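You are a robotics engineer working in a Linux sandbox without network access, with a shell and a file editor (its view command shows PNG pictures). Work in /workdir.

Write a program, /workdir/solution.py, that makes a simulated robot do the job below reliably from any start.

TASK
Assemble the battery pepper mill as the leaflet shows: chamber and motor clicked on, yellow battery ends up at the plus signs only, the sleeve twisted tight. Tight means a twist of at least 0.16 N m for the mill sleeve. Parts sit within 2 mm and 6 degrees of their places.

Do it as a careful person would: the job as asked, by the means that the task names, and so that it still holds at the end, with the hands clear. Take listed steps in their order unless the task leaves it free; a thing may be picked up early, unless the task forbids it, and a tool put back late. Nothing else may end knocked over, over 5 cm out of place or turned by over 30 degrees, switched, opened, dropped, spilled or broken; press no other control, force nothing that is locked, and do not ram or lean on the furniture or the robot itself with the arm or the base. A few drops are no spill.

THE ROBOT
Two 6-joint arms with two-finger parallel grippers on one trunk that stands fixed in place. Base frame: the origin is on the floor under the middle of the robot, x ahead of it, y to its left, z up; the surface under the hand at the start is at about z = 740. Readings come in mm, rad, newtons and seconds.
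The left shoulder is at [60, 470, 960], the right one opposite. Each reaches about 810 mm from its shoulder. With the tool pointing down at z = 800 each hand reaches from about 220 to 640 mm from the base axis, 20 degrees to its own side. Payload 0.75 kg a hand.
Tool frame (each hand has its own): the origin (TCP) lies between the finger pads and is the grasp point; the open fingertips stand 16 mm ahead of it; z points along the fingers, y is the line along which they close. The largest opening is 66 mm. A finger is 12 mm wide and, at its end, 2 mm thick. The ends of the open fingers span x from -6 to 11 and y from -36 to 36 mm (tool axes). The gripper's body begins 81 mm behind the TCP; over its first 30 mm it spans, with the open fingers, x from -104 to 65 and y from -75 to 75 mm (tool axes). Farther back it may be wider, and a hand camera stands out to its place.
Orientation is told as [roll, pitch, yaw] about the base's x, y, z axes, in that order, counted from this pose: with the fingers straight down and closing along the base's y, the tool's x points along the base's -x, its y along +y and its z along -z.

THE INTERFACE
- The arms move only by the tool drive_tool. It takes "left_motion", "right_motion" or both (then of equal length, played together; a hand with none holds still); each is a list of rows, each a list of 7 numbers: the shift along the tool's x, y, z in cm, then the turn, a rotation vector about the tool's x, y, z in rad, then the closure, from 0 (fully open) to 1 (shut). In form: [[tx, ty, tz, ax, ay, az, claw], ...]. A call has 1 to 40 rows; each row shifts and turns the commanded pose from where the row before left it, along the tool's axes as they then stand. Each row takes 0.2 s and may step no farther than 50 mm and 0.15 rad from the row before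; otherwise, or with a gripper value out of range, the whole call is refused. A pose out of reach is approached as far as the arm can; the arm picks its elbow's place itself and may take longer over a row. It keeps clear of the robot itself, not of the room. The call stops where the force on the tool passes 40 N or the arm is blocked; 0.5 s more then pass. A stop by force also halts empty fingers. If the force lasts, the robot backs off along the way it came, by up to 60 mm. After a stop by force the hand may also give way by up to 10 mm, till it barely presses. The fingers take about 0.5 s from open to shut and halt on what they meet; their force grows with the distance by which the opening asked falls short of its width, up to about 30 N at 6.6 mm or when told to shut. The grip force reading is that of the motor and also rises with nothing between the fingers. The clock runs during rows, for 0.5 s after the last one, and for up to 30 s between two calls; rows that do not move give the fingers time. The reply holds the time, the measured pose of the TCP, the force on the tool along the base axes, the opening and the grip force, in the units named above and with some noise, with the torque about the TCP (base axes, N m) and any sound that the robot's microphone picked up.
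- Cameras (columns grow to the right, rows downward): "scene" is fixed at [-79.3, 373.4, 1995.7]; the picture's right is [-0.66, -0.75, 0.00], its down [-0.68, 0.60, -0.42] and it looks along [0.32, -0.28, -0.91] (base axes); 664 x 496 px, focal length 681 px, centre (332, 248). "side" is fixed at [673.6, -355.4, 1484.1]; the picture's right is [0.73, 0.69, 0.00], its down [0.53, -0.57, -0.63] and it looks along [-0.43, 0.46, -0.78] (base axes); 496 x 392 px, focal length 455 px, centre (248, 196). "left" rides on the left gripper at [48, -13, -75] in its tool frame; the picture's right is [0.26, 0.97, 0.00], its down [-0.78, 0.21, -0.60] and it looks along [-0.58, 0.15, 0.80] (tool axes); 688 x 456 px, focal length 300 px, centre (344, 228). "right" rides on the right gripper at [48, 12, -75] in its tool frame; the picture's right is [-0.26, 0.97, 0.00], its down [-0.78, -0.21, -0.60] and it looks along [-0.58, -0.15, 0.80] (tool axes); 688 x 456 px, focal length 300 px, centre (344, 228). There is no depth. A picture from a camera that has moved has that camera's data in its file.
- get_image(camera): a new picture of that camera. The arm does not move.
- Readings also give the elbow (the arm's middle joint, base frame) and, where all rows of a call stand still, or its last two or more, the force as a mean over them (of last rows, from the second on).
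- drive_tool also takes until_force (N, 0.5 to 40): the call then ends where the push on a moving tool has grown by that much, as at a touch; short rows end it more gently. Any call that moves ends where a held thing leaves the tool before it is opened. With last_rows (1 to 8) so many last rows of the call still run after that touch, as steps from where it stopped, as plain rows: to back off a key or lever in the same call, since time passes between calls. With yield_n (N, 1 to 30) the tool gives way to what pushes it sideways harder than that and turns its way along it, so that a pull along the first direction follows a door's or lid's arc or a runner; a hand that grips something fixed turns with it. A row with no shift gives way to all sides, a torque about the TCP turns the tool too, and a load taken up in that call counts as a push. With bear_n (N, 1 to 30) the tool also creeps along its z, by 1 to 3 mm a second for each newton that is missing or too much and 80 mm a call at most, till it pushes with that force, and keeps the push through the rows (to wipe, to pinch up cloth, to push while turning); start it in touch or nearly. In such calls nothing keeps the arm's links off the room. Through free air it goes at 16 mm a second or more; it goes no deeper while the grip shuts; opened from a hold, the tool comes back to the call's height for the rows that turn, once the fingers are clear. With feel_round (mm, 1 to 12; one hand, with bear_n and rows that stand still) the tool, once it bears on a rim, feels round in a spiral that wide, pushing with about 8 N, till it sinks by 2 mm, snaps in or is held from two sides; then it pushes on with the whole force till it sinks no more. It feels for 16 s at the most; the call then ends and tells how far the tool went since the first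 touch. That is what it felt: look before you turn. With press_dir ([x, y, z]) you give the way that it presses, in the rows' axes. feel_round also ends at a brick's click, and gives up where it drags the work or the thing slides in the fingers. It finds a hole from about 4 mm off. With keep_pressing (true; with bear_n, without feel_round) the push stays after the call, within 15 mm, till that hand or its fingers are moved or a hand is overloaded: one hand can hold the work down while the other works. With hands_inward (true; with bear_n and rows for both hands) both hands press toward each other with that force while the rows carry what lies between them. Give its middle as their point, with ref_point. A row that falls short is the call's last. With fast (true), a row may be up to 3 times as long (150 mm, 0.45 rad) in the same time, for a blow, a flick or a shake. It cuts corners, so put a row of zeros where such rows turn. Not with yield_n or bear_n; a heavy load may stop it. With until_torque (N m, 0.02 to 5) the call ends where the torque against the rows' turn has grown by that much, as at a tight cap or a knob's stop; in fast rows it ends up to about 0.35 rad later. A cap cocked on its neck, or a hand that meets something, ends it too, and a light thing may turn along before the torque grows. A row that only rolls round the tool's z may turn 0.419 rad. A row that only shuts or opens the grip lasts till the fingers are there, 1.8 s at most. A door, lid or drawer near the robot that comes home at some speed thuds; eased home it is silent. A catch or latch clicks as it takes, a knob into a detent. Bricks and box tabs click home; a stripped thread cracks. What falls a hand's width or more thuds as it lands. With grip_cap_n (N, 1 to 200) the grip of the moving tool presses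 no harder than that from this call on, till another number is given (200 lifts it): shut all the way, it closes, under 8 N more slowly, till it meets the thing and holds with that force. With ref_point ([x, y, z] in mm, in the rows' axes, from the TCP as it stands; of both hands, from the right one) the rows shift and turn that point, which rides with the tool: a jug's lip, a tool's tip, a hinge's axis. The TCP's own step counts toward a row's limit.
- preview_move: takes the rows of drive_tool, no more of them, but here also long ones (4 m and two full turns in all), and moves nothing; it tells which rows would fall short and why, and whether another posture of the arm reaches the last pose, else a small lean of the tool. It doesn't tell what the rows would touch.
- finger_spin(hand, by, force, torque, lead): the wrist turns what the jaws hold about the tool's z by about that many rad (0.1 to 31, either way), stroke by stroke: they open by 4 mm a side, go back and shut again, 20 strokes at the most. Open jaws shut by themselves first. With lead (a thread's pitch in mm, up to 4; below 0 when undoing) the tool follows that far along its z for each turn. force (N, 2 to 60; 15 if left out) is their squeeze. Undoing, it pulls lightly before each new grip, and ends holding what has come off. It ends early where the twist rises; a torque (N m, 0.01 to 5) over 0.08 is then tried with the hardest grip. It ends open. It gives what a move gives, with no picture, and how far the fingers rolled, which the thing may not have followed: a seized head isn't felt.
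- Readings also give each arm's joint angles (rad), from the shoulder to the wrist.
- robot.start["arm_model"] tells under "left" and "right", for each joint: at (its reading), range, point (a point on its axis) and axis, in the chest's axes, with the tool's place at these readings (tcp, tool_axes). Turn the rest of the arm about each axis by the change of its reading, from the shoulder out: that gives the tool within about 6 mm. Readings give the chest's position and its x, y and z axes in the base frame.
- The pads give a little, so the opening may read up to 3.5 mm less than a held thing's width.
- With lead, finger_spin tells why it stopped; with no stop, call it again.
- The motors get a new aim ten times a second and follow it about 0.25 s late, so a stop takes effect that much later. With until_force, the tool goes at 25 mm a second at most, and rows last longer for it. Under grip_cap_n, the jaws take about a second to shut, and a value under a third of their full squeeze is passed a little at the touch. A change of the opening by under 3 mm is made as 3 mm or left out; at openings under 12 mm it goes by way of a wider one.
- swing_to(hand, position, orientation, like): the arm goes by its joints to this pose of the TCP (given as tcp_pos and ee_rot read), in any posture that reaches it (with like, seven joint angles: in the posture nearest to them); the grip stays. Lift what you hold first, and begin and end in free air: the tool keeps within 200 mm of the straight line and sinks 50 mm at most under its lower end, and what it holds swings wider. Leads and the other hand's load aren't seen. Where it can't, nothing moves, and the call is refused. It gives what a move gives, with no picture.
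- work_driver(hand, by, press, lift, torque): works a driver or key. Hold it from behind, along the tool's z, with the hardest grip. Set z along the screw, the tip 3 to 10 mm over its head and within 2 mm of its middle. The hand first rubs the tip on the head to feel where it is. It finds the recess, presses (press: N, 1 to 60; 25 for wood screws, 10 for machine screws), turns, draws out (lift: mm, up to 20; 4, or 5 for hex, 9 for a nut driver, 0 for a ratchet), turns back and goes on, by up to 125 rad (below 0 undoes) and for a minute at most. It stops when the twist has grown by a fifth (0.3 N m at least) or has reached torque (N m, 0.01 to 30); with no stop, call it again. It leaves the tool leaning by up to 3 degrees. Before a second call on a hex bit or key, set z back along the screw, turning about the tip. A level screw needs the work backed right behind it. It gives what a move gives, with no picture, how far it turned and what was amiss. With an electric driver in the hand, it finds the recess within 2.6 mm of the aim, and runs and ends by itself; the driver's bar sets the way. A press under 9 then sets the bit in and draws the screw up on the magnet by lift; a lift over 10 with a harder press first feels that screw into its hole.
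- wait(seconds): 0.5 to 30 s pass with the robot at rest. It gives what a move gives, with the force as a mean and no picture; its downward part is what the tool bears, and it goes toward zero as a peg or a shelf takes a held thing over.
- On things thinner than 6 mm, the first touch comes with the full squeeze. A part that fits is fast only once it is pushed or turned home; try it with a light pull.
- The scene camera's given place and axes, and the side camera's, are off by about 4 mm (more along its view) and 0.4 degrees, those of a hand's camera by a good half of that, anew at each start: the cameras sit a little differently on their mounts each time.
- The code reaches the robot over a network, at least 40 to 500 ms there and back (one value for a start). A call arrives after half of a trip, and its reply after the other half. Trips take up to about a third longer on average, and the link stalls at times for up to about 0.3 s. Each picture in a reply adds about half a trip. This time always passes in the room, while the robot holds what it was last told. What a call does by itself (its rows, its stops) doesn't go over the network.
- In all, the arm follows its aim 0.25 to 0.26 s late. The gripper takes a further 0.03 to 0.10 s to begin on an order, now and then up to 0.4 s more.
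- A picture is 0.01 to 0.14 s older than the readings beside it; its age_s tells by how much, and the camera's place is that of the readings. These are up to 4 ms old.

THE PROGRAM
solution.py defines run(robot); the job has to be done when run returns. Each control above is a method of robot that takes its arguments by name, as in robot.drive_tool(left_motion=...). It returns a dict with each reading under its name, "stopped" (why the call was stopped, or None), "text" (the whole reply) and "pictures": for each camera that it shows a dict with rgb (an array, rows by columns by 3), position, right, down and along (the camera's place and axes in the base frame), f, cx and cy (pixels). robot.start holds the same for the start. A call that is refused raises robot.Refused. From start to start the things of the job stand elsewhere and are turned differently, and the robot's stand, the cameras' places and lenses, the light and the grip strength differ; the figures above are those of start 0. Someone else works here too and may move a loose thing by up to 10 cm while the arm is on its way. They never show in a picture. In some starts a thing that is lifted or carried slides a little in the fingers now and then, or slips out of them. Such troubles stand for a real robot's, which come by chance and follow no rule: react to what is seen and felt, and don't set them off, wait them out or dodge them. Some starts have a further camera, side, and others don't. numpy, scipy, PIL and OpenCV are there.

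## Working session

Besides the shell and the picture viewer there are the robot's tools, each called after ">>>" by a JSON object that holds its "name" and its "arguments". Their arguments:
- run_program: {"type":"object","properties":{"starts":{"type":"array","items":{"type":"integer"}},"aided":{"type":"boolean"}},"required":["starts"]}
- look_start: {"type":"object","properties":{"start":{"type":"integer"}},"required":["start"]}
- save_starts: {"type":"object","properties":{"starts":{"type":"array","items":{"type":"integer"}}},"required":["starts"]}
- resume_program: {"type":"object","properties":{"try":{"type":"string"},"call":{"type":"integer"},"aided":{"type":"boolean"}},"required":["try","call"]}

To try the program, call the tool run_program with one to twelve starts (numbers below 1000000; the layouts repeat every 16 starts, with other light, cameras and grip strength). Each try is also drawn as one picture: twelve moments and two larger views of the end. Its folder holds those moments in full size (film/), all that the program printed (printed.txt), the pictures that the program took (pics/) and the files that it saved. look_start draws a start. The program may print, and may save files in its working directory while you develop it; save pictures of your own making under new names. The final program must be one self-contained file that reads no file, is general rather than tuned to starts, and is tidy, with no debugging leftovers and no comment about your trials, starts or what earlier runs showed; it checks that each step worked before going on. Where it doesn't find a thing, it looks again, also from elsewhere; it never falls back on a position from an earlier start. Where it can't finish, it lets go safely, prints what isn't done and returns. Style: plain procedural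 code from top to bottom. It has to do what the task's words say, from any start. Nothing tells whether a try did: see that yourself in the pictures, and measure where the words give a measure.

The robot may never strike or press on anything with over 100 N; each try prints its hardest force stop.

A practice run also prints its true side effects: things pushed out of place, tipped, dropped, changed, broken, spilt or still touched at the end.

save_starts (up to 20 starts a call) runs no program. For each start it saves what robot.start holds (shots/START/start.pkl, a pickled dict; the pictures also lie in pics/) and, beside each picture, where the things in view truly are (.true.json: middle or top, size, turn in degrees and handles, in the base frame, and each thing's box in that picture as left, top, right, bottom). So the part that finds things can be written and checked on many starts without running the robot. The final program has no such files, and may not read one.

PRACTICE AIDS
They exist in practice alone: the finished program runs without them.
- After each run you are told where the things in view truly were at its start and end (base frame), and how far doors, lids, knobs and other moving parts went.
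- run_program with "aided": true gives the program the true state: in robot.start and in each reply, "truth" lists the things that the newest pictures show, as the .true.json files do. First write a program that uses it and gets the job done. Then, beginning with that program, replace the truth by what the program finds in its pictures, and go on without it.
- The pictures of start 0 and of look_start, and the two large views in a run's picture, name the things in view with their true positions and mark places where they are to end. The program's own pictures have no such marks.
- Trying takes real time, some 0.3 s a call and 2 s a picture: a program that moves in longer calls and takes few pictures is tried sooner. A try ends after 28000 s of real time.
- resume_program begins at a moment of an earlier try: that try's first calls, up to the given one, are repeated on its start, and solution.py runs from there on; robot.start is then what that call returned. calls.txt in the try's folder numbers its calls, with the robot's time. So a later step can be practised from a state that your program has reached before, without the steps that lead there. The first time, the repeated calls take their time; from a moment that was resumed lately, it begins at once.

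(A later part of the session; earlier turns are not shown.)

```bash
cd /workdir; cat dev/src/f_fit.py dev/src/g_find.py
```

```text
# ---------------------------------------------------------------- fitting a part to pictures

MARCH = np.r_[np.arange(1.0, 8, 1.0), 8 * 1.12 ** np.arange(24)]


def new_part(shape, pos, rot):
    """A part whose pose is given in the base frame, or in the tool frame of the hand that holds it."""
    return Record(shape=shape, pos=np.array(pos, float), rot=rot, hand=None, score=0.0)


def middle(part):
    return part.pos + part.rot[:, 2] * part.shape.height / 2


def carrier(part, view=None):
    """The frame that a part's pose is given in, now or at the time of a picture."""
    if part.hand is None:
        return np.zeros(3), np.eye(3)
    return tool_pose(part.hand) if view is None else view.hands[part.hand][:2]


def world_pose(part, view=None):
    pos, rot = carrier(part, view)
    return pos + rot @ part.pos, rot @ part.rot


def model_edges(shape, eye, spacing):
    """Points on the edges that face the eye (part's frame), the edges' directions, and outward normals."""
    count = int(np.clip(2 * np.pi * shape.radius / spacing, 16, 72))
    azimuth = (np.arange(count) + 0.5)[:, None] * 2 * np.pi / count
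    sight = np.stack(np.broadcast_arrays(eye[0] * np.cos(azimuth) + eye[1] * np.sin(azimuth), eye[2]),
                     axis=-1) - shape.corners
    way_in, normal_in = np.roll(shape.ways, 1, axis=0), np.roll(shape.normals, 1, axis=0)
    bisector = unit(normal_in + shape.normals)
    before, after, across = ((sight * n).sum(axis=-1) > 0 for n in (normal_in, shape.normals, bisector))
    early = shape.corners - shape.chamfers[:, None] * way_in
    late = shape.corners + shape.chamfers[:, None] * shape.ways
    on_wall = np.where(np.abs(normal_in[:, :1]) > np.abs(shape.normals[:, :1]), early, late)
    spot = np.where((before == after)[..., None], 0.7 * on_wall + 0.15 * (early + late),
                    np.where((before == across)[..., None], late, early))
    shown = (before | after) & (shape.corners[:, 0] > 0)
    shown &= np.diff(np.floor(np.arange(count + 1)[:, None] * shape.corners[:, 0] / shape.radius), axis=0) > 0
    points = [ring_points(spot[..., 0], spot[..., 1], azimuth)[shown]]
    ways = [ring_points(np.ones(len(early)), 0.0, azimuth + np.pi / 2)[shown]]
    normals = [ring_points(bisector[:, 0], bisector[:, 1], azimuth)[shown]]
    for a, b, normal in zip(late, np.roll(early, -1, axis=0), shape.normals):
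        cosine = (a[0] - normal[1] * (eye[2] - a[1]) / max(normal[0], 1e-6)) / max(np.hypot(*eye[:2]), 1e-6)
        if normal[0] > 0.3 and abs(cosine) < 0.97:
            count = int(norm(b - a) / spacing + 0.7)
            line = a + (b - a) * (np.arange(count)[:, None] + 0.5) / max(count, 1)
            for angle in np.arctan2(eye[1], eye[0]) + np.arccos(cosine) * np.array([1, -1]):
                points.append(ring_points(line[:, 0], line[:, 1], angle))
                ways.append(np.tile(ring_points(*unit(b - a), angle), (count, 1)))
                normals.append(np.tile(ring_points(*normal, angle), (count, 1)))
    edges = np.array([np.concatenate(points), np.concatenate(ways), np.concatenate(normals)])
    if shape.marks is not None:
        facing = (unit(eye - shape.marks[0]) * shape.marks[2]).sum(axis=1) > 0.25
        edges = np.concatenate([edges, shape.marks[:, facing]], axis=1)
    return edges


def behind_part(part, view, points):
    """Which points (base frame) a part hides in a picture. Clear plastic hides nothing."""
    pos, rot = world_pose(part, view)
    local, shape = (points - pos) @ rot, part.shape
    toward = unit((view.pos - pos) @ rot - local)
    centre = np.array([0, 0, shape.height / 2]) - local
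    along, size = (centre * toward).sum(axis=1), np.hypot(shape.radius, shape.height / 2)
    near = ((centre ** 2).sum(axis=1) - along ** 2 < size ** 2) & (along > -size)
    lengths = (along[near, None] - size).clip(min=0) + MARCH
    marched = local[near, None] + lengths[..., None] * toward[near, None]
    inside = shape_distance(shape, marched) < 0
    if shape is CHAMBER:
        inside &= marched[..., 2] > 37
    near[near] = inside.any(axis=1)
    return near


def visible(view, points, parts):
    """Which points a picture shows, with the grippers and these parts in the way."""
    shown = in_picture(view, *project(view, points))
    shown[shown] = ~behind_grippers(view, points[shown])
    for part in parts:
        shown[shown] = ~behind_part(part, view, points[shown])
    return shown


def turn_to_labels(motor, views, others):
    """Turns the motor's model about its axis until its labels lie on those in the pictures."""
    azimuths = np.radians(np.arange(0, 360, 3))
    sign, seen = np.zeros(len(azimuths)), np.zeros(len(azimuths))
    for view, height in itertools.product(views, (LABEL_FROM + 3, LABEL_TO - 3)):
        pos, rot = world_pose(motor, view)
        points = pos + ring_points(23.0, height, azimuths) @ rot.T
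        facing = (unit(view.pos - points) * (ring_points(1.0, 0.0, azimuths) @ rot.T)).sum(axis=1)
        weight, pixels = facing.clip(min=0) * visible(view, points, others), project(view, points)[0][None]
        sign += weight * (sample(layers(view)['yellow'], pixels) - sample(layers(view)['green'], pixels))[0] / 255
        seen += weight
    off = azimuths[:60, None] - azimuths
    pattern = np.sign(np.cos(2 * off)) * (np.abs(wrap(4 * off)) < 4 * LABEL_SPAN)
    match = 2 * pattern @ sign - np.abs(pattern) @ seen
    if np.abs(sign).sum() > 3:
        motor.rot = motor.rot @ about(2, wrap(2 * azimuths[match.argmax()]) / 2)


def edge_evidence(part, pivot, view, drift, others, spread):
    """For each visible edge point: how it moves with the pose and with the picture, and the edges near it.

    The drift is the number of pixels by which the whole picture is taken to be shifted.
    """
    pos, rot = world_pose(part, view)
    origin, frame = carrier(part, view)
    pixel_size = max(norm(origin + frame @ middle(part) - view.pos), 60) / view.f
    points, ways, normals = (a @ rot.T for a in model_edges(part.shape, (view.pos - pos) @ rot, 4 * pixel_size))
    keep = visible(view, pos + points + 0.6 * normals, others)
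    if keep.sum() < 6:
        return None
    points, ways = pos + points[keep], ways[keep]
    pixels, depth = project(view, points)
    by_point = pixel_slopes(view, pixels, depth)
    along = unit(np.einsum('nij,nj->ni', by_point, ways))
    across = along[:, ::-1] * [1, -1]
    by_shift = np.einsum('ni,nij->nj', across, by_point)
    slopes = np.c_[by_shift @ frame, np.cross(points - origin - frame @ pivot, by_shift) @ frame, across]
    reach = int(np.clip(2 * np.percentile(norm(slopes * spread), 80) + 3, 4, 30))
    offsets = np.arange(-reach, reach + 1.0)
    line = (pixels + drift)[:, None] + offsets[:, None] * across[:, None]
    strip = [sample(layers(view)['tone'], line + k * along[:, None]) for k in (-1.5, 0, 1.5)]
    strength = norm(np.gradient(sum(strip), axis=1)) / 3
    lengthwise = norm(strip[2] - strip[0]) / 3
    left, mid, right = strength[:, :-2], strength[:, 1:-1], strength[:, 2:]
    clean = (mid - 1.5 * lengthwise[:, 1:-1]).clip(min=0)
    weight = np.where((mid > left) & (mid >= right), clean ** 2 / (clean ** 2 + 3.0 ** 2), 0)
    colours = [colour for zone in part.shape.zones for colour in zone[0]]
    if 'steel' not in colours:
        likeness = sample(colour_map(view, colours), line)
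        weight *= 0.2 + 0.8 * ndimage.maximum_filter1d(likeness, 5, axis=1)[:, 1:-1] / 255
    found = offsets[1:-1] + np.clip(0.5 * (left - right) / np.minimum(left - 2 * mid + right, -1e-6), -1, 1)
    best = np.argsort(-weight, axis=1)[:, :5]
    return slopes, np.take_along_axis(found, best, axis=1), np.take_along_axis(weight, best, axis=1)


def best_shift(slopes, found, weight, pull, starts):
    """The change that lays most edge points on edges, in units of its spread, tried from several starts."""
    slopes, found, weight = (a.astype(np.float32) for a in (slopes, found, weight))
    shift = np.random.default_rng(0).normal(size=(starts, len(pull))).astype(np.float32)
    shift[0] = 0
    for width in (3.0, 2.5, 2.0, 1.6, 1.3, 1.0, 0.8, 0.7) if starts > 1 else (1.0, 0.8, 0.7, 0.7):
        match = weight / (1 + ((found - (shift @ slopes.T)[:, :, None]) / (2 * width)) ** 2) ** 3
        kept = np.argsort(-match.max(axis=2).mean(axis=1))[:max(1, len(shift) * 3 // 4)]
        share = match[kept] / (match[kept].sum(axis=2, keepdims=True) + 0.3) / (10 * width ** 2)
        normal = (slopes.T * share.sum(axis=2)[:, None]) @ slopes + np.eye(len(pull))
        shift = np.linalg.solve(normal, ((share * found).sum(axis=2) @ slopes + pull)[..., None])[..., 0]
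        shift = shift.astype(np.float32)
    return shift[0], np.linalg.inv(normal[0])


def fit_groups(groups, views, others=(), slop=0.4, starts=30):
    """Moves rigid groups of parts to where their edges lie in the pictures, and scores each part from 0 to 1.

    A group is a list of parts with its spread, which tells how far it may be off: shifts, and turns
    about its first part's middle, in its carrier's axes. All pictures but the last may themselves
    be off by the slop. Gives the covariance of the groups' poses.
    """
    parts, first = [part for group, _ in groups for part in group], 6 * len(groups)
    others = parts + [other for other in others if other not in parts]
    slops = [slop * view.f / max(norm(world_pose(parts[0], view)[0] - view.pos), 80) for view in views[:-1]]
    spreads = np.concatenate([spread for _, spread in groups] + [np.repeat(slops + [1e-3], 2)])
    total = np.zeros(len(spreads))
    for stage in range(3):
        evidence = []
        for (g, (group, _)), (v, view) in itertools.product(enumerate(groups), enumerate(views)):
            columns = np.r_[6 * g:6 * g + 6, first + 2 * v:first + 2 * v + 2]
            for part in group:
                part.score, part.support = 0.0, 0
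                seen = edge_evidence(part, middle(group[0]), view, total[columns[6:]], others,
                                     spreads[columns] * (stage == 0))
                if seen:
                    evidence.append((np.full(len(seen[0]), parts.index(part)),
                                     seen[0] @ np.diag(spreads)[columns], *seen[1:]))
        if not evidence:
            return np.diag(spreads[:first] ** 2)
        owner, slopes, found, weight = (np.concatenate(e) for e in zip(*evidence))
        some = slice(None, None, len(slopes) // 700 + 1 if stage == 0 else 1)
        shift, doubt = best_shift(slopes[some], found[some], weight[some], -total / spreads, 1 if stage else starts)
        total += shift * spreads
        for (group, _), change in zip(groups, (shift * spreads)[:first].reshape(-1, 6)):
            centre, rot = middle(group[0]), turn(change[3:])
            for part in group:
                part.pos, part.rot = centre + change[:3] + rot @ (part.pos - centre), rot @ part.rot
    match = (weight / (1 + ((found - (slopes @ shift)[:, None]) / 1.6) ** 2) ** 2).max(axis=1)
    for i, part in enumerate(parts):
        part.support = (owner == i).sum()
        part.score = match[owner == i].sum() / (part.support + 10)
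    print('DEV fit', [(p.shape.name, round(float(p.score), 2), int(p.support)) for p in parts], (total[:first].reshape(-1, 6) * [1, 1, 1, 57.3, 57.3, 57.3]).round(1).tolist(), total[first:-2].round(1)) if LOUD else 0  # DEV
    return (doubt * np.outer(spreads, spreads))[:first, :first]


def fit_part(part, views, shift, swing, others=(), **options):
    """Fits one part that may be off by about this shift and swing in any direction. Gives its score."""
    if part.shape is MOTOR:
        turn_to_labels(part, views, [other for other in others if other is not part])
    fit_groups([([part], np.r_[np.ones(3) * shift, np.ones(3) * swing])], views, others, **options)
    return part.score


# ---------------------------------------------------------------- finding things on the table

AREA_LOW, AREA_HIGH = np.array([160.0, -480.0]), np.array([740.0, 600.0])
CELL = 2.0
STANDING = (FOOT, RING, SHAFT, CHAMBER)


def mean_colours(views, points, colours):
    """How like each colour some points look, on average over the pictures that show them."""
    flat = points.reshape(-1, 3).astype(np.float32)
    total, count = np.zeros((len(flat), len(colours)), np.float32), np.full(len(flat), len(views) / 30, np.float32)
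    for view in views:
        pixels, depth = project(view, flat)
        index = np.flatnonzero(in_picture(view, pixels, depth))
        columns, rows = np.rint(pixels[index]).astype(int).T
        clear = covered_pixels(view, WORLD.stands)[rows, columns] == 0
        total[index[clear]] += np.dstack([layers(view)[c] for c in colours])[rows[clear], columns[clear]]
        count[index[clear]] += 1
    return {c: (total[:, i] / count / 255).reshape(points.shape[:-1]) for i, c in enumerate(colours)}


def find_stands(views):
    """The standing leaflets, each from a plane of printed points and the white paper along it."""
    rng, stands = np.random.default_rng(0), []
    points = WORLD.landmarks[WORLD.landmarks[:, 2] > TABLE + 40]
    WORLD.stands = []
    while len(points) >= 12:
        a, b, c = points[rng.integers(len(points), size=(3, 400))]
        normals = unit(np.cross(b - a, c - a) + 1e-9)
        on_plane = np.abs(normals @ points.T - (normals * a).sum(axis=1, keepdims=True)) < 3
        on_plane &= (np.abs(np.abs(normals[:, 2:]) - 0.4) < 0.3)
        printed = points[on_plane[on_plane.sum(axis=1).argmax()]]
        if len(printed) < 12 or np.ptp(printed[:, 2]) < 60:
            break
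        centre = np.median(printed, axis=0)
        normal = np.linalg.svd(printed - printed.mean(axis=0), full_matrices=False)[2][2]
        normal *= np.sign(normal[2])
        across = unit(np.cross(UP, normal))
        rising = np.cross(normal, across) / np.cross(normal, across)[2]
        base = centre - normal * np.dot(centre - printed.mean(axis=0), normal) + (TABLE - centre[2]) * rising
        spots = np.arange(-450.0, 450.0, 5)
        paper = mean_colours(views, base + spots[:, None, None] * across
                             + np.arange(8.0, 40, 4)[:, None] * rising, ['pale'])['pale'].mean(axis=1) > 0.45
        known = np.percentile((printed - base) @ across, [3, 97])
        runs = ndimage.label(ndimage.binary_closing(paper | ((spots > known[0]) & (spots < known[1])), np.ones(7)))[0]
        ends = spots[runs == runs[np.abs(spots - known.mean()).argmin()]][[0, -1]] + [-5, 5]
        ridge = max(printed[:, 2].max() + 15 - TABLE, 265) * rising
        stands.append(hull([base + end * across + step for end in ends
                            for step in (-10 * rising, ridge, ridge * [2, 2, 0] - 10 * UP)]))
        points = points[solid_distance(stands[-1], points) > 15]
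    WORLD.stands = stands


def cells(points):
    """Indices into the height map."""
    index = np.clip((points[..., :2] - AREA_LOW) / CELL + 0.5, 0, np.array(WORLD.floor.shape) - 1).astype(int)
    return index[..., 0], index[..., 1]


def grid_points(low, high, step, heights):
    return np.stack(np.meshgrid(np.arange(low[0], high[0], step), np.arange(low[1], high[1], step), heights,
                                indexing='ij'), axis=-1)


def find_boards(views):
    """The height map of the table with the boards on it."""
    wood = mean_colours(views, grid_points(AREA_LOW, AREA_HIGH, CELL, [BOARD])[:, :, 0], ['board'])['board']
    wood = cv2.morphologyEx(cv2.morphologyEx((wood > 0.4).astype(np.uint8), cv2.MORPH_CLOSE, np.ones((5, 5))),
                            cv2.MORPH_OPEN, np.ones((7, 7)))
    boards = np.zeros_like(wood)
    for outline in cv2.findContours(wood, cv2.RETR_EXTERNAL, cv2.CHAIN_APPROX_SIMPLE)[0]:
        box = cv2.boxPoints(cv2.minAreaRect(outline))
        filled = cv2.contourArea(outline) > 0.7 * cv2.contourArea(box)
        if cv2.contourArea(outline) * CELL ** 2 > 80 * 80:
            cv2.fillPoly(boards, [np.rint(box).astype(np.int32) if filled else outline], 1)
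    WORLD.floor = np.where(cv2.dilate(boards, np.ones((3, 3))) > 0, BOARD, TABLE)


def cradle(battery):
    """The four posts that a battery lies between."""
    along, across = battery.rot[:, 2], np.cross(UP, battery.rot[:, 2])
    return [hull([middle(battery) + a * i * along + b * j * across + c * UP
                  for a in (13, 18.5) for b in (7.5, 13) for c in (-9, 2)]) for i in (1, -1) for j in (1, -1)]


def colour_volume(views, low, high, voxel):
    points = grid_points(low, high, voxel, TABLE + voxel * np.arange(0.5, 24 if voxel > 5 else 20))
    return Record(points=points, voxel=voxel,
                  colours=mean_colours(views, points, ['red', 'green', 'yellow', 'steel', 'dark']))


def take_out(volume, part):
    """Removes the colour that a known part accounts for."""
    local = (volume.points - part.pos) @ part.rot
    within = ((np.hypot(local[..., 0], local[..., 1]) < part.shape.radius + 4)
              & (np.abs(local[..., 2] - part.shape.height / 2) < part.shape.height / 2 + 4))
    for colour in volume.colours.values():
        colour[within] = 0


def upright_to(axes):
    """Rotations that take the z axis to these directions."""
    return about(2, np.arctan2(axes[..., 1], axes[..., 0])) @ about(1, np.arccos(axes[..., 2].clip(-1, 1)))


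def resting_height(shape, axes):
    """How high a part's middle lies over its lowest point."""
    rise = axes[..., 2, None]
    return (shape.corners[:, 0] * np.sqrt(1 - rise.clip(-1, 1) ** 2)
            - (shape.corners[:, 1] - shape.height / 2) * rise).max(axis=-1)


def at_rest(shape, centres, axes):
    """The middles of parts with these axes, once they are set down on the table and the boards."""
    down = unit(axes * axes[:, 2:] - UP + [1e-6, 0, 0])
    heights = np.linspace(-0.5, 0.5, 7) * shape.height
    underside = (centres * [1, 1, 0])[:, None] + heights[:, None] * axes[:, None] + 0.9 * shape.radius * down[:, None]
    return np.c_[centres[:, :2], (WORLD.floor[cells(underside)] - underside[..., 2]).max(axis=1)]


def colour_guesses(shape, volume, count):
    """Likely resting poses of a part: its colours have to fill it and to end at its surface."""
    rng = np.random.default_rng(0)
    cloud = rng.uniform(-1, 1, (40000, 3)) * (np.array([shape.radius, shape.radius, shape.height / 2]) + 12)
    heights = cloud[:, 2] + shape.height / 2
    gaps = shape_distance(shape, np.c_[cloud[:, :2], heights])
    outside = np.abs(cloud[:, 2]) > shape.height / 2
    outside |= norm(cloud[:, :2]) > shape.radius * (shape is not SHAFT)
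    fields = [np.maximum.reduce([volume.colours[c] for c in zone[0]]) for zone in shape.zones]
    either = np.maximum.reduce(fields)
    insides = [cloud[(gaps < 0) & (heights > low) & (heights < high)][:40] for _, low, high in shape.zones]
    shell = cloud[outside & (gaps > 5) & (gaps < 12)][:60]

    def scores(centres, axes):
        centres = at_rest(shape, centres, axes)
        start, turns = centres[:, None] - volume.points[0, 0, 0], upright_to(axes)

        def values(field, points):
            index = np.rint((start + points @ turns.transpose(0, 2, 1)) / volume.voxel).astype(int)
            return field[tuple(np.clip(index, 0, np.array(field.shape) - 1).transpose(2, 0, 1))]
        raised = centres[:, 2] - WORLD.floor[cells(centres)] - resting_height(shape, np.rint(axes * UP))
        return (np.prod([values(*zone).mean(axis=1) for zone in zip(fields, insides)], axis=0) ** (1 / len(fields))
                - 0.7 * np.sqrt((values(either, shell) ** 2).mean(axis=1)) - 0.015 * raised.clip(min=0))

    size = max(2, int(1.3 * shape.radius / volume.voxel))
    peaks = ndimage.uniform_filter(fields[0], size)[:, :, 1:int(45 / volume.voxel)].max(axis=2)
    seeds = volume.points[:, :, 0].reshape(-1, 3)[np.argsort(-peaks.ravel())[:peaks.size // 16]]
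    lying = [heading(a) for a in np.arange(16) * np.pi / 8]
    axes = np.array([UP, -UP] + lying + [unit(UP + 0.45 * way) for way in lying[::2]])
    table = np.array([scores(seeds, np.tile(axis, (len(seeds), 1))) for axis in axes])
    best, starts = table.max(axis=0), []
    for _ in range(40):
        i = best.argmax()
        starts += [np.r_[seeds[i], axes[k]] for k in (0, 1, *np.argsort(-table[2:, i])[:5] + 2)]
        best[norm(seeds - seeds[i]) < 6 + shape.radius / 2] = -1
    centres, axes = np.hsplit(np.array(starts), 2)
    value, upright = scores(centres, axes), np.abs(axes[:, 2]) > 0.99
    for step in 0.96 ** np.arange(60):
        tried = (centres + step * (2 + shape.height / 10) * rng.normal(size=centres.shape),
                 unit(axes + 0.14 * step * rng.normal(size=axes.shape) * [1, 1, 0.3] * ~upright[:, None]))
        gain = scores(*tried)
        better = gain > value
        for kept, new in zip((centres, axes, value), tried + (gain,)):
            kept[better] = new[better]
    centres, guesses = at_rest(shape, centres, axes), []
    rank = value + 0.08 * (axes[:, 2] > 0.99 if shape in STANDING else np.abs(axes[:, 2]) < 0.2)
    while len(guesses) < count and rank.max() > 0.05:
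        i = rank.argmax()
        guesses.append(new_part(shape, centres[i] - axes[i] * shape.height / 2, upright_to(axes[i])))
        guesses[-1].colour = value[i]
        near = norm(centres - centres[i]) < 10 + shape.height / 4
        rank[near] -= np.where(axes[near] @ axes[i] > 0.93, 1, 0.04)
    return guesses


def best_views(part, views, others, count=8):
    """The pictures that show most of a part, and from nearest."""
    cloud = middle(part) + 0.6 * part.shape.radius * np.vstack([np.eye(3), -np.eye(3)])
    worth = [visible(view, cloud, others).mean() / norm(view.pos - middle(part)) for view in views]
    return [views[i] for i in np.argsort(worth)[::-1][:count] if worth[i] > 0]


def flipped(part):
    rot = part.rot @ about(0, np.pi)
    return new_part(part.shape, middle(part) - rot[:, 2] * part.shape.height / 2, rot)


def is_resting(part):
    return TABLE - 4 < middle(part)[2] - resting_height(part.shape, part.rot[:, 2]) < BOARD + 4


def candidates(shape, volume, views, known):
    """Matches for a part that is not among the known ones, the likeliest first."""
    found = []
    for guess in colour_guesses(shape, volume, 24):
        near, swing = best_views(guess, views, known), 3.0 / max(shape.height / 2, shape.radius + 5)
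        if not near:
            continue
        fit_part(guess, near, max(2.5, shape.height / 25), swing, known, starts=50)
        twins = [guess]
        if guess.score > 0.12 and shape is not BATTERY:
            twins.append(flipped(guess))
            if shape.height > 2.5 * shape.radius:
                twins += [new_part(shape, twin.pos + way * shape.height / 9 * twin.rot[:, 2], twin.rot)
                          for twin in twins for way in (1, -1)]
            for twin in twins:
                fit_part(twin, near, 2.5, swing, known)
        part = max(twins, key=lambda twin: twin.score * twin.support ** 0.5 * is_resting(twin))
        part.worth = part.score * min(part.support / 150, 1) + 0.2 * guess.colour
        print('DEV guess', shape.name, middle(part), part.rot[:, 2], '%.2f %.2f %d' % (part.score, guess.colour, part.support), [(round(t.score, 2), t.support) for t in twins])  # DEV
        if is_resting(part):
            found.append(part)
            if part.worth > (0.78 if shape is RING else 0.52):
                break
    return sorted(found, key=lambda part: -part.worth)
```

```bash
cd /workdir; cat dev/src/h_plan.py dev/src/i_look.py dev/src/j_grip.py
```

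```text
# ---------------------------------------------------------------- keeping clear of things

TRUNK = hull([(x, y, z) for x in (-200, 130) for y in (-560, 560) for z in (500, 930)])
LINK = convex([(-30, -40, 40, -40, 40), (330, -40, 40, -40, 40)], 400)
TRAVEL_GAP = 20.0


def arm_solids(hand, q):
    """A hand and its forearm as convex solids, each with the frame that it is given in."""
    _, joints, pos, rot = chain(hand, q)
    solids = [(solid, pos, rot) for solid in BODY]
    for side in (1, -1):
        solids += [(solid, pos + side * ARM[hand].width / 2 * rot[:, 1], rot * [1, side, 1]) for solid in FINGER]
    for start, end in (joints[1:3], joints[2:4]):
        solids.append((LINK, start, upright_to(unit(end - start))))
    return solids


def clearance(hand, q, width=None, load=None, ignore=(), other=None, aloft=False):
    """The smallest gap between an arm and anything else, for each of some postures.

    The load is the part in the hand, if it is to count; other is the posture of the other arm.
    Aloft, the gap to the table counts for less, so that ways lead high over whatever lies there.
    """
    q, width = np.atleast_2d(q), ARM[hand].width if width is None else width
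    finger = np.concatenate([solid.skin for solid in FINGER + [PAD]]) + [0, width / 2, 0]
    local = [finger, finger * [1, -1, 1]] + [solid.skin for solid in BODY]
    local = np.concatenate(local + ([load.pos + load.shape.skin @ load.rot.T] if load else []))
    _, joints, pos, rot = chain(hand, q)
    forearm = joints[:, 2, None] + np.linspace(0, 1, 8)[:, None] * (joints[:, 3] - joints[:, 2])[:, None]
    points = np.concatenate([pos[:, None] + local @ rot.transpose(0, 2, 1), forearm], axis=1).astype(np.float32)
    padding = np.r_[ramp(local[:, 2], -20, -70) * 6, np.full(8, 42.0)]
    gap = (points[..., 2] - WORLD.floor[cells(points)] - padding) * (0.3 if aloft else 1) + padding
    partner = OTHER[hand]
    things = [(solid, np.zeros(3), np.eye(3)) for solid in WORLD.stands + WORLD.posts + [TRUNK]]
    things += arm_solids(partner, posture(partner) if other is None else other)
    things += [(part.shape, *world_pose(part)) for part in WORLD.parts if part.hand != hand and part not in ignore]
    low, high = points.min(axis=1) - 70, points.max(axis=1) + 70
    for thing, origin, axes in things:
        round_part = hasattr(thing, 'field')
        corners = origin + (thing.skin if round_part else thing.corners) @ axes.T
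        near = np.all((low < corners.max(axis=0)) & (high > corners.min(axis=0)), axis=1)
        distance = shape_distance if round_part else solid_distance
        gap[near] = np.minimum(gap[near], distance(thing, (points[near] - origin) @ axes))
    return (gap - padding).min(axis=1)


def sweep(a, b):
    """About how far the gripper's parts go between two postures."""
    return norm((b - a) * [500, 500, 450, 250, 300, 110])


def plan_path(hand, goal):
    """Postures to pass through on the way to the goal: two random trees, grown until they meet, or None."""
    ends, load = np.array([posture(hand), goal]), ARM[hand].held
    end_gaps = clearance(hand, ends, load=load, aloft=True)

    def free_share(a, b):
        line = np.linspace(a, b, int(sweep(a, b) / 14) + 2)
        needed = (end_gaps - 1.5 + 0.06 * sweep(line[:, None], ends)).min(axis=1).clip(max=TRAVEL_GAP)
        for first in range(0, len(line), 24):
            blocked = clearance(hand, line[first:first + 24], load=load, aloft=True) < needed[first:first + 24]
            if blocked.any():
                return max(first + blocked.argmax() - 2, 0) / (len(line) - 1)
        return 1.0

    def grow(tree, target):
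        branch = min(tree, key=lambda b: sweep(b[-1], target))
        share = free_share(branch[-1], target)
        if share > 0:
            tree.append(branch + [branch[-1] + share * (target - branch[-1])])
        return share

    rng, trees = np.random.default_rng(int(WORLD.reply['t'])), [[[ends[0]]], [[ends[1]]]]
    if free_share(*ends) == 1:
        return [goal]
    for attempt in range(300):
        side = attempt % 2
        target = ends[side] + rng.random() * (ends[1 - side] - ends[side]) * (attempt % 4 > 1)
        target = target + (0.3 + attempt / 100) * rng.normal([0, -0.7, 0, 0, 0, 0], [0.5, 0.4, 0.5, 0.5, 0.5, 0.5])
        if grow(trees[side], target.clip(JOINT_LOW, JOINT_HIGH)) and grow(trees[1 - side], trees[side][-1][-1]) == 1:
            path, short = trees[0][-1] + trees[1][-1][-2::-1], [ends[0]]
            while len(path) > 1:
                skip = next((i for i in range(len(path) - 1, 1, -1) if free_share(path[0], path[i]) == 1), 1)
                path = path[skip:]
                short.append(path[0])
            return short[1:]
    return None


def take_path(hand, path):
    for via in path:
        stopped = follow(hand, [via])
        if stopped:
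            raise Trouble(f'the {hand} hand was stopped on its way: {stopped}')
    print('DEV arrived', hand, len(path), (tool_pose(hand)[0] - forward(hand, path[-1])[0]).round(1), np.degrees(norm(turn_vector(tool_pose(hand)[1] @ forward(hand, path[-1])[1].T))).round(1), (1000 * (posture(hand) - path[-1])).round(), path[-1], ARM[hand].slack / PLAY) if LOUD > 2 else 0  # DEV


def travel(hand, goal):
    """Takes an arm to a posture through free air."""
    path = plan_path(hand, goal)
    if not path:
        raise Trouble(f'there is no free way for the {hand} hand')
    take_path(hand, path)


def parked(hand):
    return mirrored_posture(hand, PARKING)


def park(hand):
    if sweep(posture(hand), parked(hand)) > 40:
        travel(hand, parked(hand))


def line_to(hand, pos, rot, spacing=12.0):
    """Postures along the straight line from the tool's present pose to this one."""
    q, (start, axes), path = posture(hand), tool_pose(hand), []
    swing = turn_vector(rot @ axes.T)
    for share in np.linspace(0, 1, int(max(norm(pos - start), 150 * norm(swing)) / spacing) + 2)[1:]:
        q = posture_near(hand, start + share * (pos - start), turn(share * swing) @ axes, q)
        path.append(q)
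    return path


def shift_hand(hand, shift):
    """A straight move that keeps the tool's orientation."""
    pos, rot = tool_pose(hand)
    stopped = follow(hand, line_to(hand, pos + shift, rot), fine=True)
    if stopped:
        raise Trouble(f'the {hand} hand was stopped: {stopped}')


def glide(hand, pos, rot, point, way):
    """Advances a point of the tool along a line to its place in this pose, in short, corrected steps.

    Tells how far short of it the tool has stayed; that is little unless something blocks it.
    """
    lag, friction = 0.0, 6.0
    for _ in range(80):
        miss = pose_error(hand, pos, rot, point)[0]
        left = miss @ way
        aside, step = miss - left * way, min(left, np.clip(left / 4, 1.5, 8.0))
        TRACE.append('%.1f(%.1f,%.1f|%.0f)' % (left, norm(aside), lag, -ARM[hand].force @ way))  # DEV
        if left < 0.4 or nudge(hand, point, step * way + 0.5 * aside, rot):
            break
        gained, push = left - pose_error(hand, pos, rot, point)[0] @ way, -ARM[hand].force @ way
        lag = lag + step - gained if gained < 0.4 * step else 0.0
        if lag == 0:
            friction = max(push, 0.7 * friction + 0.3 * push)
        elif lag > 14 or (lag > 2 and push > friction + 3):
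            break
    print('DEV glide', *TRACE) if LOUD > 1 else 0; TRACE.clear()  # DEV
    return pose_error(hand, pos, rot, point)[0] @ way


# ---------------------------------------------------------------- looking closely

def camera_postures(hand, target, distances):
    """Postures from which a hand's camera sees a point beyond its fingertips."""
    distance, *angles = np.reshape(np.meshgrid(distances, np.arange(0, 360, 20), (0, 15, 30, 50, 70, 90),
                                               (0, 180, 90, -90)), (4, -1))
    rot, (place, axes) = tool_axes(*np.radians(angles)), camera_mount(hand)
    aim = place + distance[:, None] * (axes @ unit(np.array([0, -0.3, 1])))
    q = inverse(hand, target - np.einsum('nij,nj->ni', rot, aim), rot)
    return q[leeway(q) > 0.08]


def planned_view(hand, q):
    """Where a picture in this posture would be taken from."""
    (pos, rot), (place, axes), partner = forward(hand, q), camera_mount(hand, ARM[hand].mount), OTHER[hand]
    hands = {hand: (pos, rot, ARM[hand].width), partner: (*tool_pose(partner), ARM[partner].width)}
    return Record(camera=hand, pos=pos + rot @ place, rot=rot @ axes, hands=hands, f=300.0,
                  centre=np.array([344, 228]), rgb=np.empty((456, 688, 0)))


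def information(eyes, target):
    """How well pictures from these places fix a point, in each direction."""
    sight = eyes - target
    across = np.eye(3) - 0.95 * unit(sight)[..., :, None] * unit(sight)[..., None, :]
    return across * (150 / norm(sight)[..., None, None]) ** 1.5


def look_at(hand, points, views=(), ignore=(), distance=130.0, others=(None,), steepest=1.0):
    """A picture of some points, from where it adds most to the views at hand; None if there is no such place.

    The parts to ignore hide nothing. The arm stays clear of the other one in each of the other postures.
    """
    target, parts = points.mean(axis=0), [part for part in WORLD.parts if part not in ignore]
    if ARM[hand].width < FULL_OPENING - 3 and not ARM[hand].held:
        set_opening(hand, FULL_OPENING)
    known = 0.03 * np.eye(3) + sum(information(view.pos, target) * visible(view, points, parts).mean()
                                   for view in views)
    q = camera_postures(hand, target, distance * np.array([1, 1.3, 1.7, 2.3]))
    pos, rot = forward(hand, q)
    eyes = pos + rot @ camera_mount(hand)[0]
    gains = information(eyes, target)
    costs = sweep(q, posture(hand)) / 2500 + 6 * (unit(eyes - target)[:, 2] - steepest).clip(min=0)
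    hopes, choices = np.log(np.linalg.det(known + gains)) - costs, []
    for i in np.argsort(-hopes):
        if len(choices) > 2 and hopes[i] < max(choices)[0]:
            break
        if all(clearance(hand, q[i], load=ARM[hand].held, other=other)[0] > 22 for other in others):
            share = visible(planned_view(hand, q[i]), points, parts).mean()
            if share > 0.3:
                choices.append((np.log(np.linalg.det(known + share ** 2 * gains[i])) - costs[i], i))
    for _, i in sorted(choices, reverse=True)[:3]:
        path = plan_path(hand, q[i])
        if path:
            take_path(hand, path)
            return steady_look(hand)
    return None


def steady_look(hand):
    take_readings(WORLD.robot.wait(seconds=0.5))
    return look(hand)


def skin_points(part):
    pos, rot = world_pose(part)
    return pos + part.shape.skin[::len(part.shape.skin) // 30 + 1] @ rot.T


def inspect(hand, part, count, views=()):
    """Takes more close pictures of a part."""
    views = list(views)
    for _ in range(count):
        view = look_at(hand, skin_points(part), views, [part], 110 + 0.5 * part.shape.height, steepest=0.9)
        views += [view] if view else []
    return views


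# ---------------------------------------------------------------- choosing a grip

# For each part: the heights at which it may be held, how far ahead of the TCP its axis then lies, its width.
GRIPS = {FOOT: ((20,), 5, 52), RING: ((13,), 11.5, 26), SHAFT: ((35.5,), 11, 11), CHAMBER: ((35,), 5, 52),
         MOTOR: ((62, 80), 4, 45.6), BATTERY: ((22.5, 25, 27.5), 11.8, 14), SLEEVE: ((85, 105), 4, 52)}
AZIMUTHS = np.radians(np.arange(0, 360, 10))


def opening_for(shape):
    return min(GRIPS[shape][2] + 16, FULL_OPENING)


def grips(shape):
    """The ways to hold a part, each as the part's pose in the tool frame.

    The lean is 0 where the fingers come from over the part's top, along its axis.
    """
    heights, reach, _ = GRIPS[shape]
    result = []
    for lean, roll, height in itertools.product(np.radians(np.arange(0, 181, 15)), (0, np.pi), heights):
        rot = tool_axes(0.0, np.pi / 2 - lean, roll)
        grip = new_part(shape, [0, 0, reach] - height * rot[2], rot.T)
        skin = grip.pos + shape.skin @ grip.rot.T
        grip.lean, grip.depth = lean, FINGERTIP - skin[np.abs(skin[:, 0]) < 20, 2].min()
        if min(solid_distance(solid, skin).min() for solid in BODY) > 8 and (lean > 0 or roll == 0):
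            result.append(grip)
    return result


def tool_poses(grip, pos, rot, azimuths):
    """Poses of the tool that go with a grip and the part's pose, turned about the part's axis."""
    axes = rot @ about(2, azimuths) @ grip.rot.T
    return pos - axes @ grip.pos, axes


def ease(hand, pos, rot, shifts):
    """How comfortably (up to 1) the arm takes tool poses and these shifts from them, and the postures."""
    q = np.array([inverse(hand, pos + shift, rot) for shift in [0] + shifts])
    comfort = np.minimum(ramp(leeway(q), 0.03, 0.3), ramp(q[..., 2], 0.45, 1.0)).min(axis=0)
    return np.where(np.abs(q - q[0]).max(axis=(0, 2)) < 0.9, comfort, 0), q


def pick_options(hand, part, grip):
    """For each azimuth: how good it is to pick a part up with this grip (0: not at all), and the postures."""
    pos, rot = tool_poses(grip, part.pos, upright_to(part.rot[:, 2]), AZIMUTHS)
    value, q = ease(hand, pos, rot, [-(grip.depth + 24) * rot[..., 2], 40 * UP])
    value *= ramp(-rot[:, 2, 2], 0, 0.5) * (1 - ramp(np.abs(rot[:, 2, 1]), 0.1, 0.7))
    good, width, other = value > 0, opening_for(part.shape), parked(OTHER[hand])
    if good.any():
        gaps = [clearance(hand, p[good], width, ignore=[part], other=other) for p in (q[0], (q[0] + q[1]) / 2, q[1])]
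        value[good] *= np.sqrt(np.minimum.reduce([ramp(gaps[0], 1, 8), ramp(gaps[1], 3, 10), ramp(gaps[2], 8, 18)]))
    return value, q


def place_options(hand, part, grip, seat):
    """For each azimuth: how good it is to bring a part to a seat with this grip, and the postures."""
    pos, rot = tool_poses(grip, seat.pos + seat.release * UP, seat.rot, AZIMUTHS)
    value, q = ease(hand, pos, rot, [(seat.hover - seat.release) * UP, -(grip.depth + 20) * rot[..., 2]])
    good, width, other = value > 0, GRIPS[part.shape][2] + 5, parked(OTHER[hand])
    if good.any():
        gaps = [clearance(hand, p[good], width, ignore=[part], other=other) for p in q]
        value[good] *= np.sqrt(np.minimum.reduce([ramp(gaps[0], 0.5, 6), ramp(gaps[1], 8, 18), ramp(gaps[2], 5, 15)]))
    return value, q


def best_grip(part, seat, hands=HANDS):
    """The best way to take a part to its seat in one go: (value, hand, grip)."""
    best = (0.0, None, None)
    for hand, grip in itertools.product(hands, grips(part.shape)):
        value = pick_options(hand, part, grip)[0].max() * (1 - 0.1 * grip.lean)
        if value > best[0]:
            value *= place_options(hand, part, grip, seat)[0].max()
            best = max(best, (value, hand, grip), key=lambda choice: choice[0])
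    return best


# ---------------------------------------------------------------- the mill

# For each part: the height of its lower end over the foot's, and the heights over that at which it first
# has to be in line, at which it meets its opening, and to which it has to come while it is held.
SEATS = {RING: (25, 16, 16, 11), SHAFT: (25, 16, 16, 0), CHAMBER: (34.2, 49, 7, 0), MOTOR: (72, 11, 7, 0),
         BATTERY: (141, 39, 36, 30), SLEEVE: (83, 116, 94, 0)}


def seat_for(shape, well=0, foot=None):
    """Where a part belongs on the mill."""
    foot = foot or WORLD.mill[0]
    height, clear, entry, release = SEATS[shape]
    pos = foot.pos + height * foot.rot[:, 2]
    if shape is BATTERY:
        motor = next((part for part in WORLD.mill if part.shape is MOTOR), foot)
        pos = pos + motor.rot @ (WELLS[well] * [1, 1, 0])
    rot = foot.rot @ about(0, np.pi * (well > 1))
    pos = pos + (well > 1) * shape.height * foot.rot[:, 2]
    return Record(pos=pos, rot=rot, clear=clear, hover=clear + 25, entry=entry, release=release, well=well)
```

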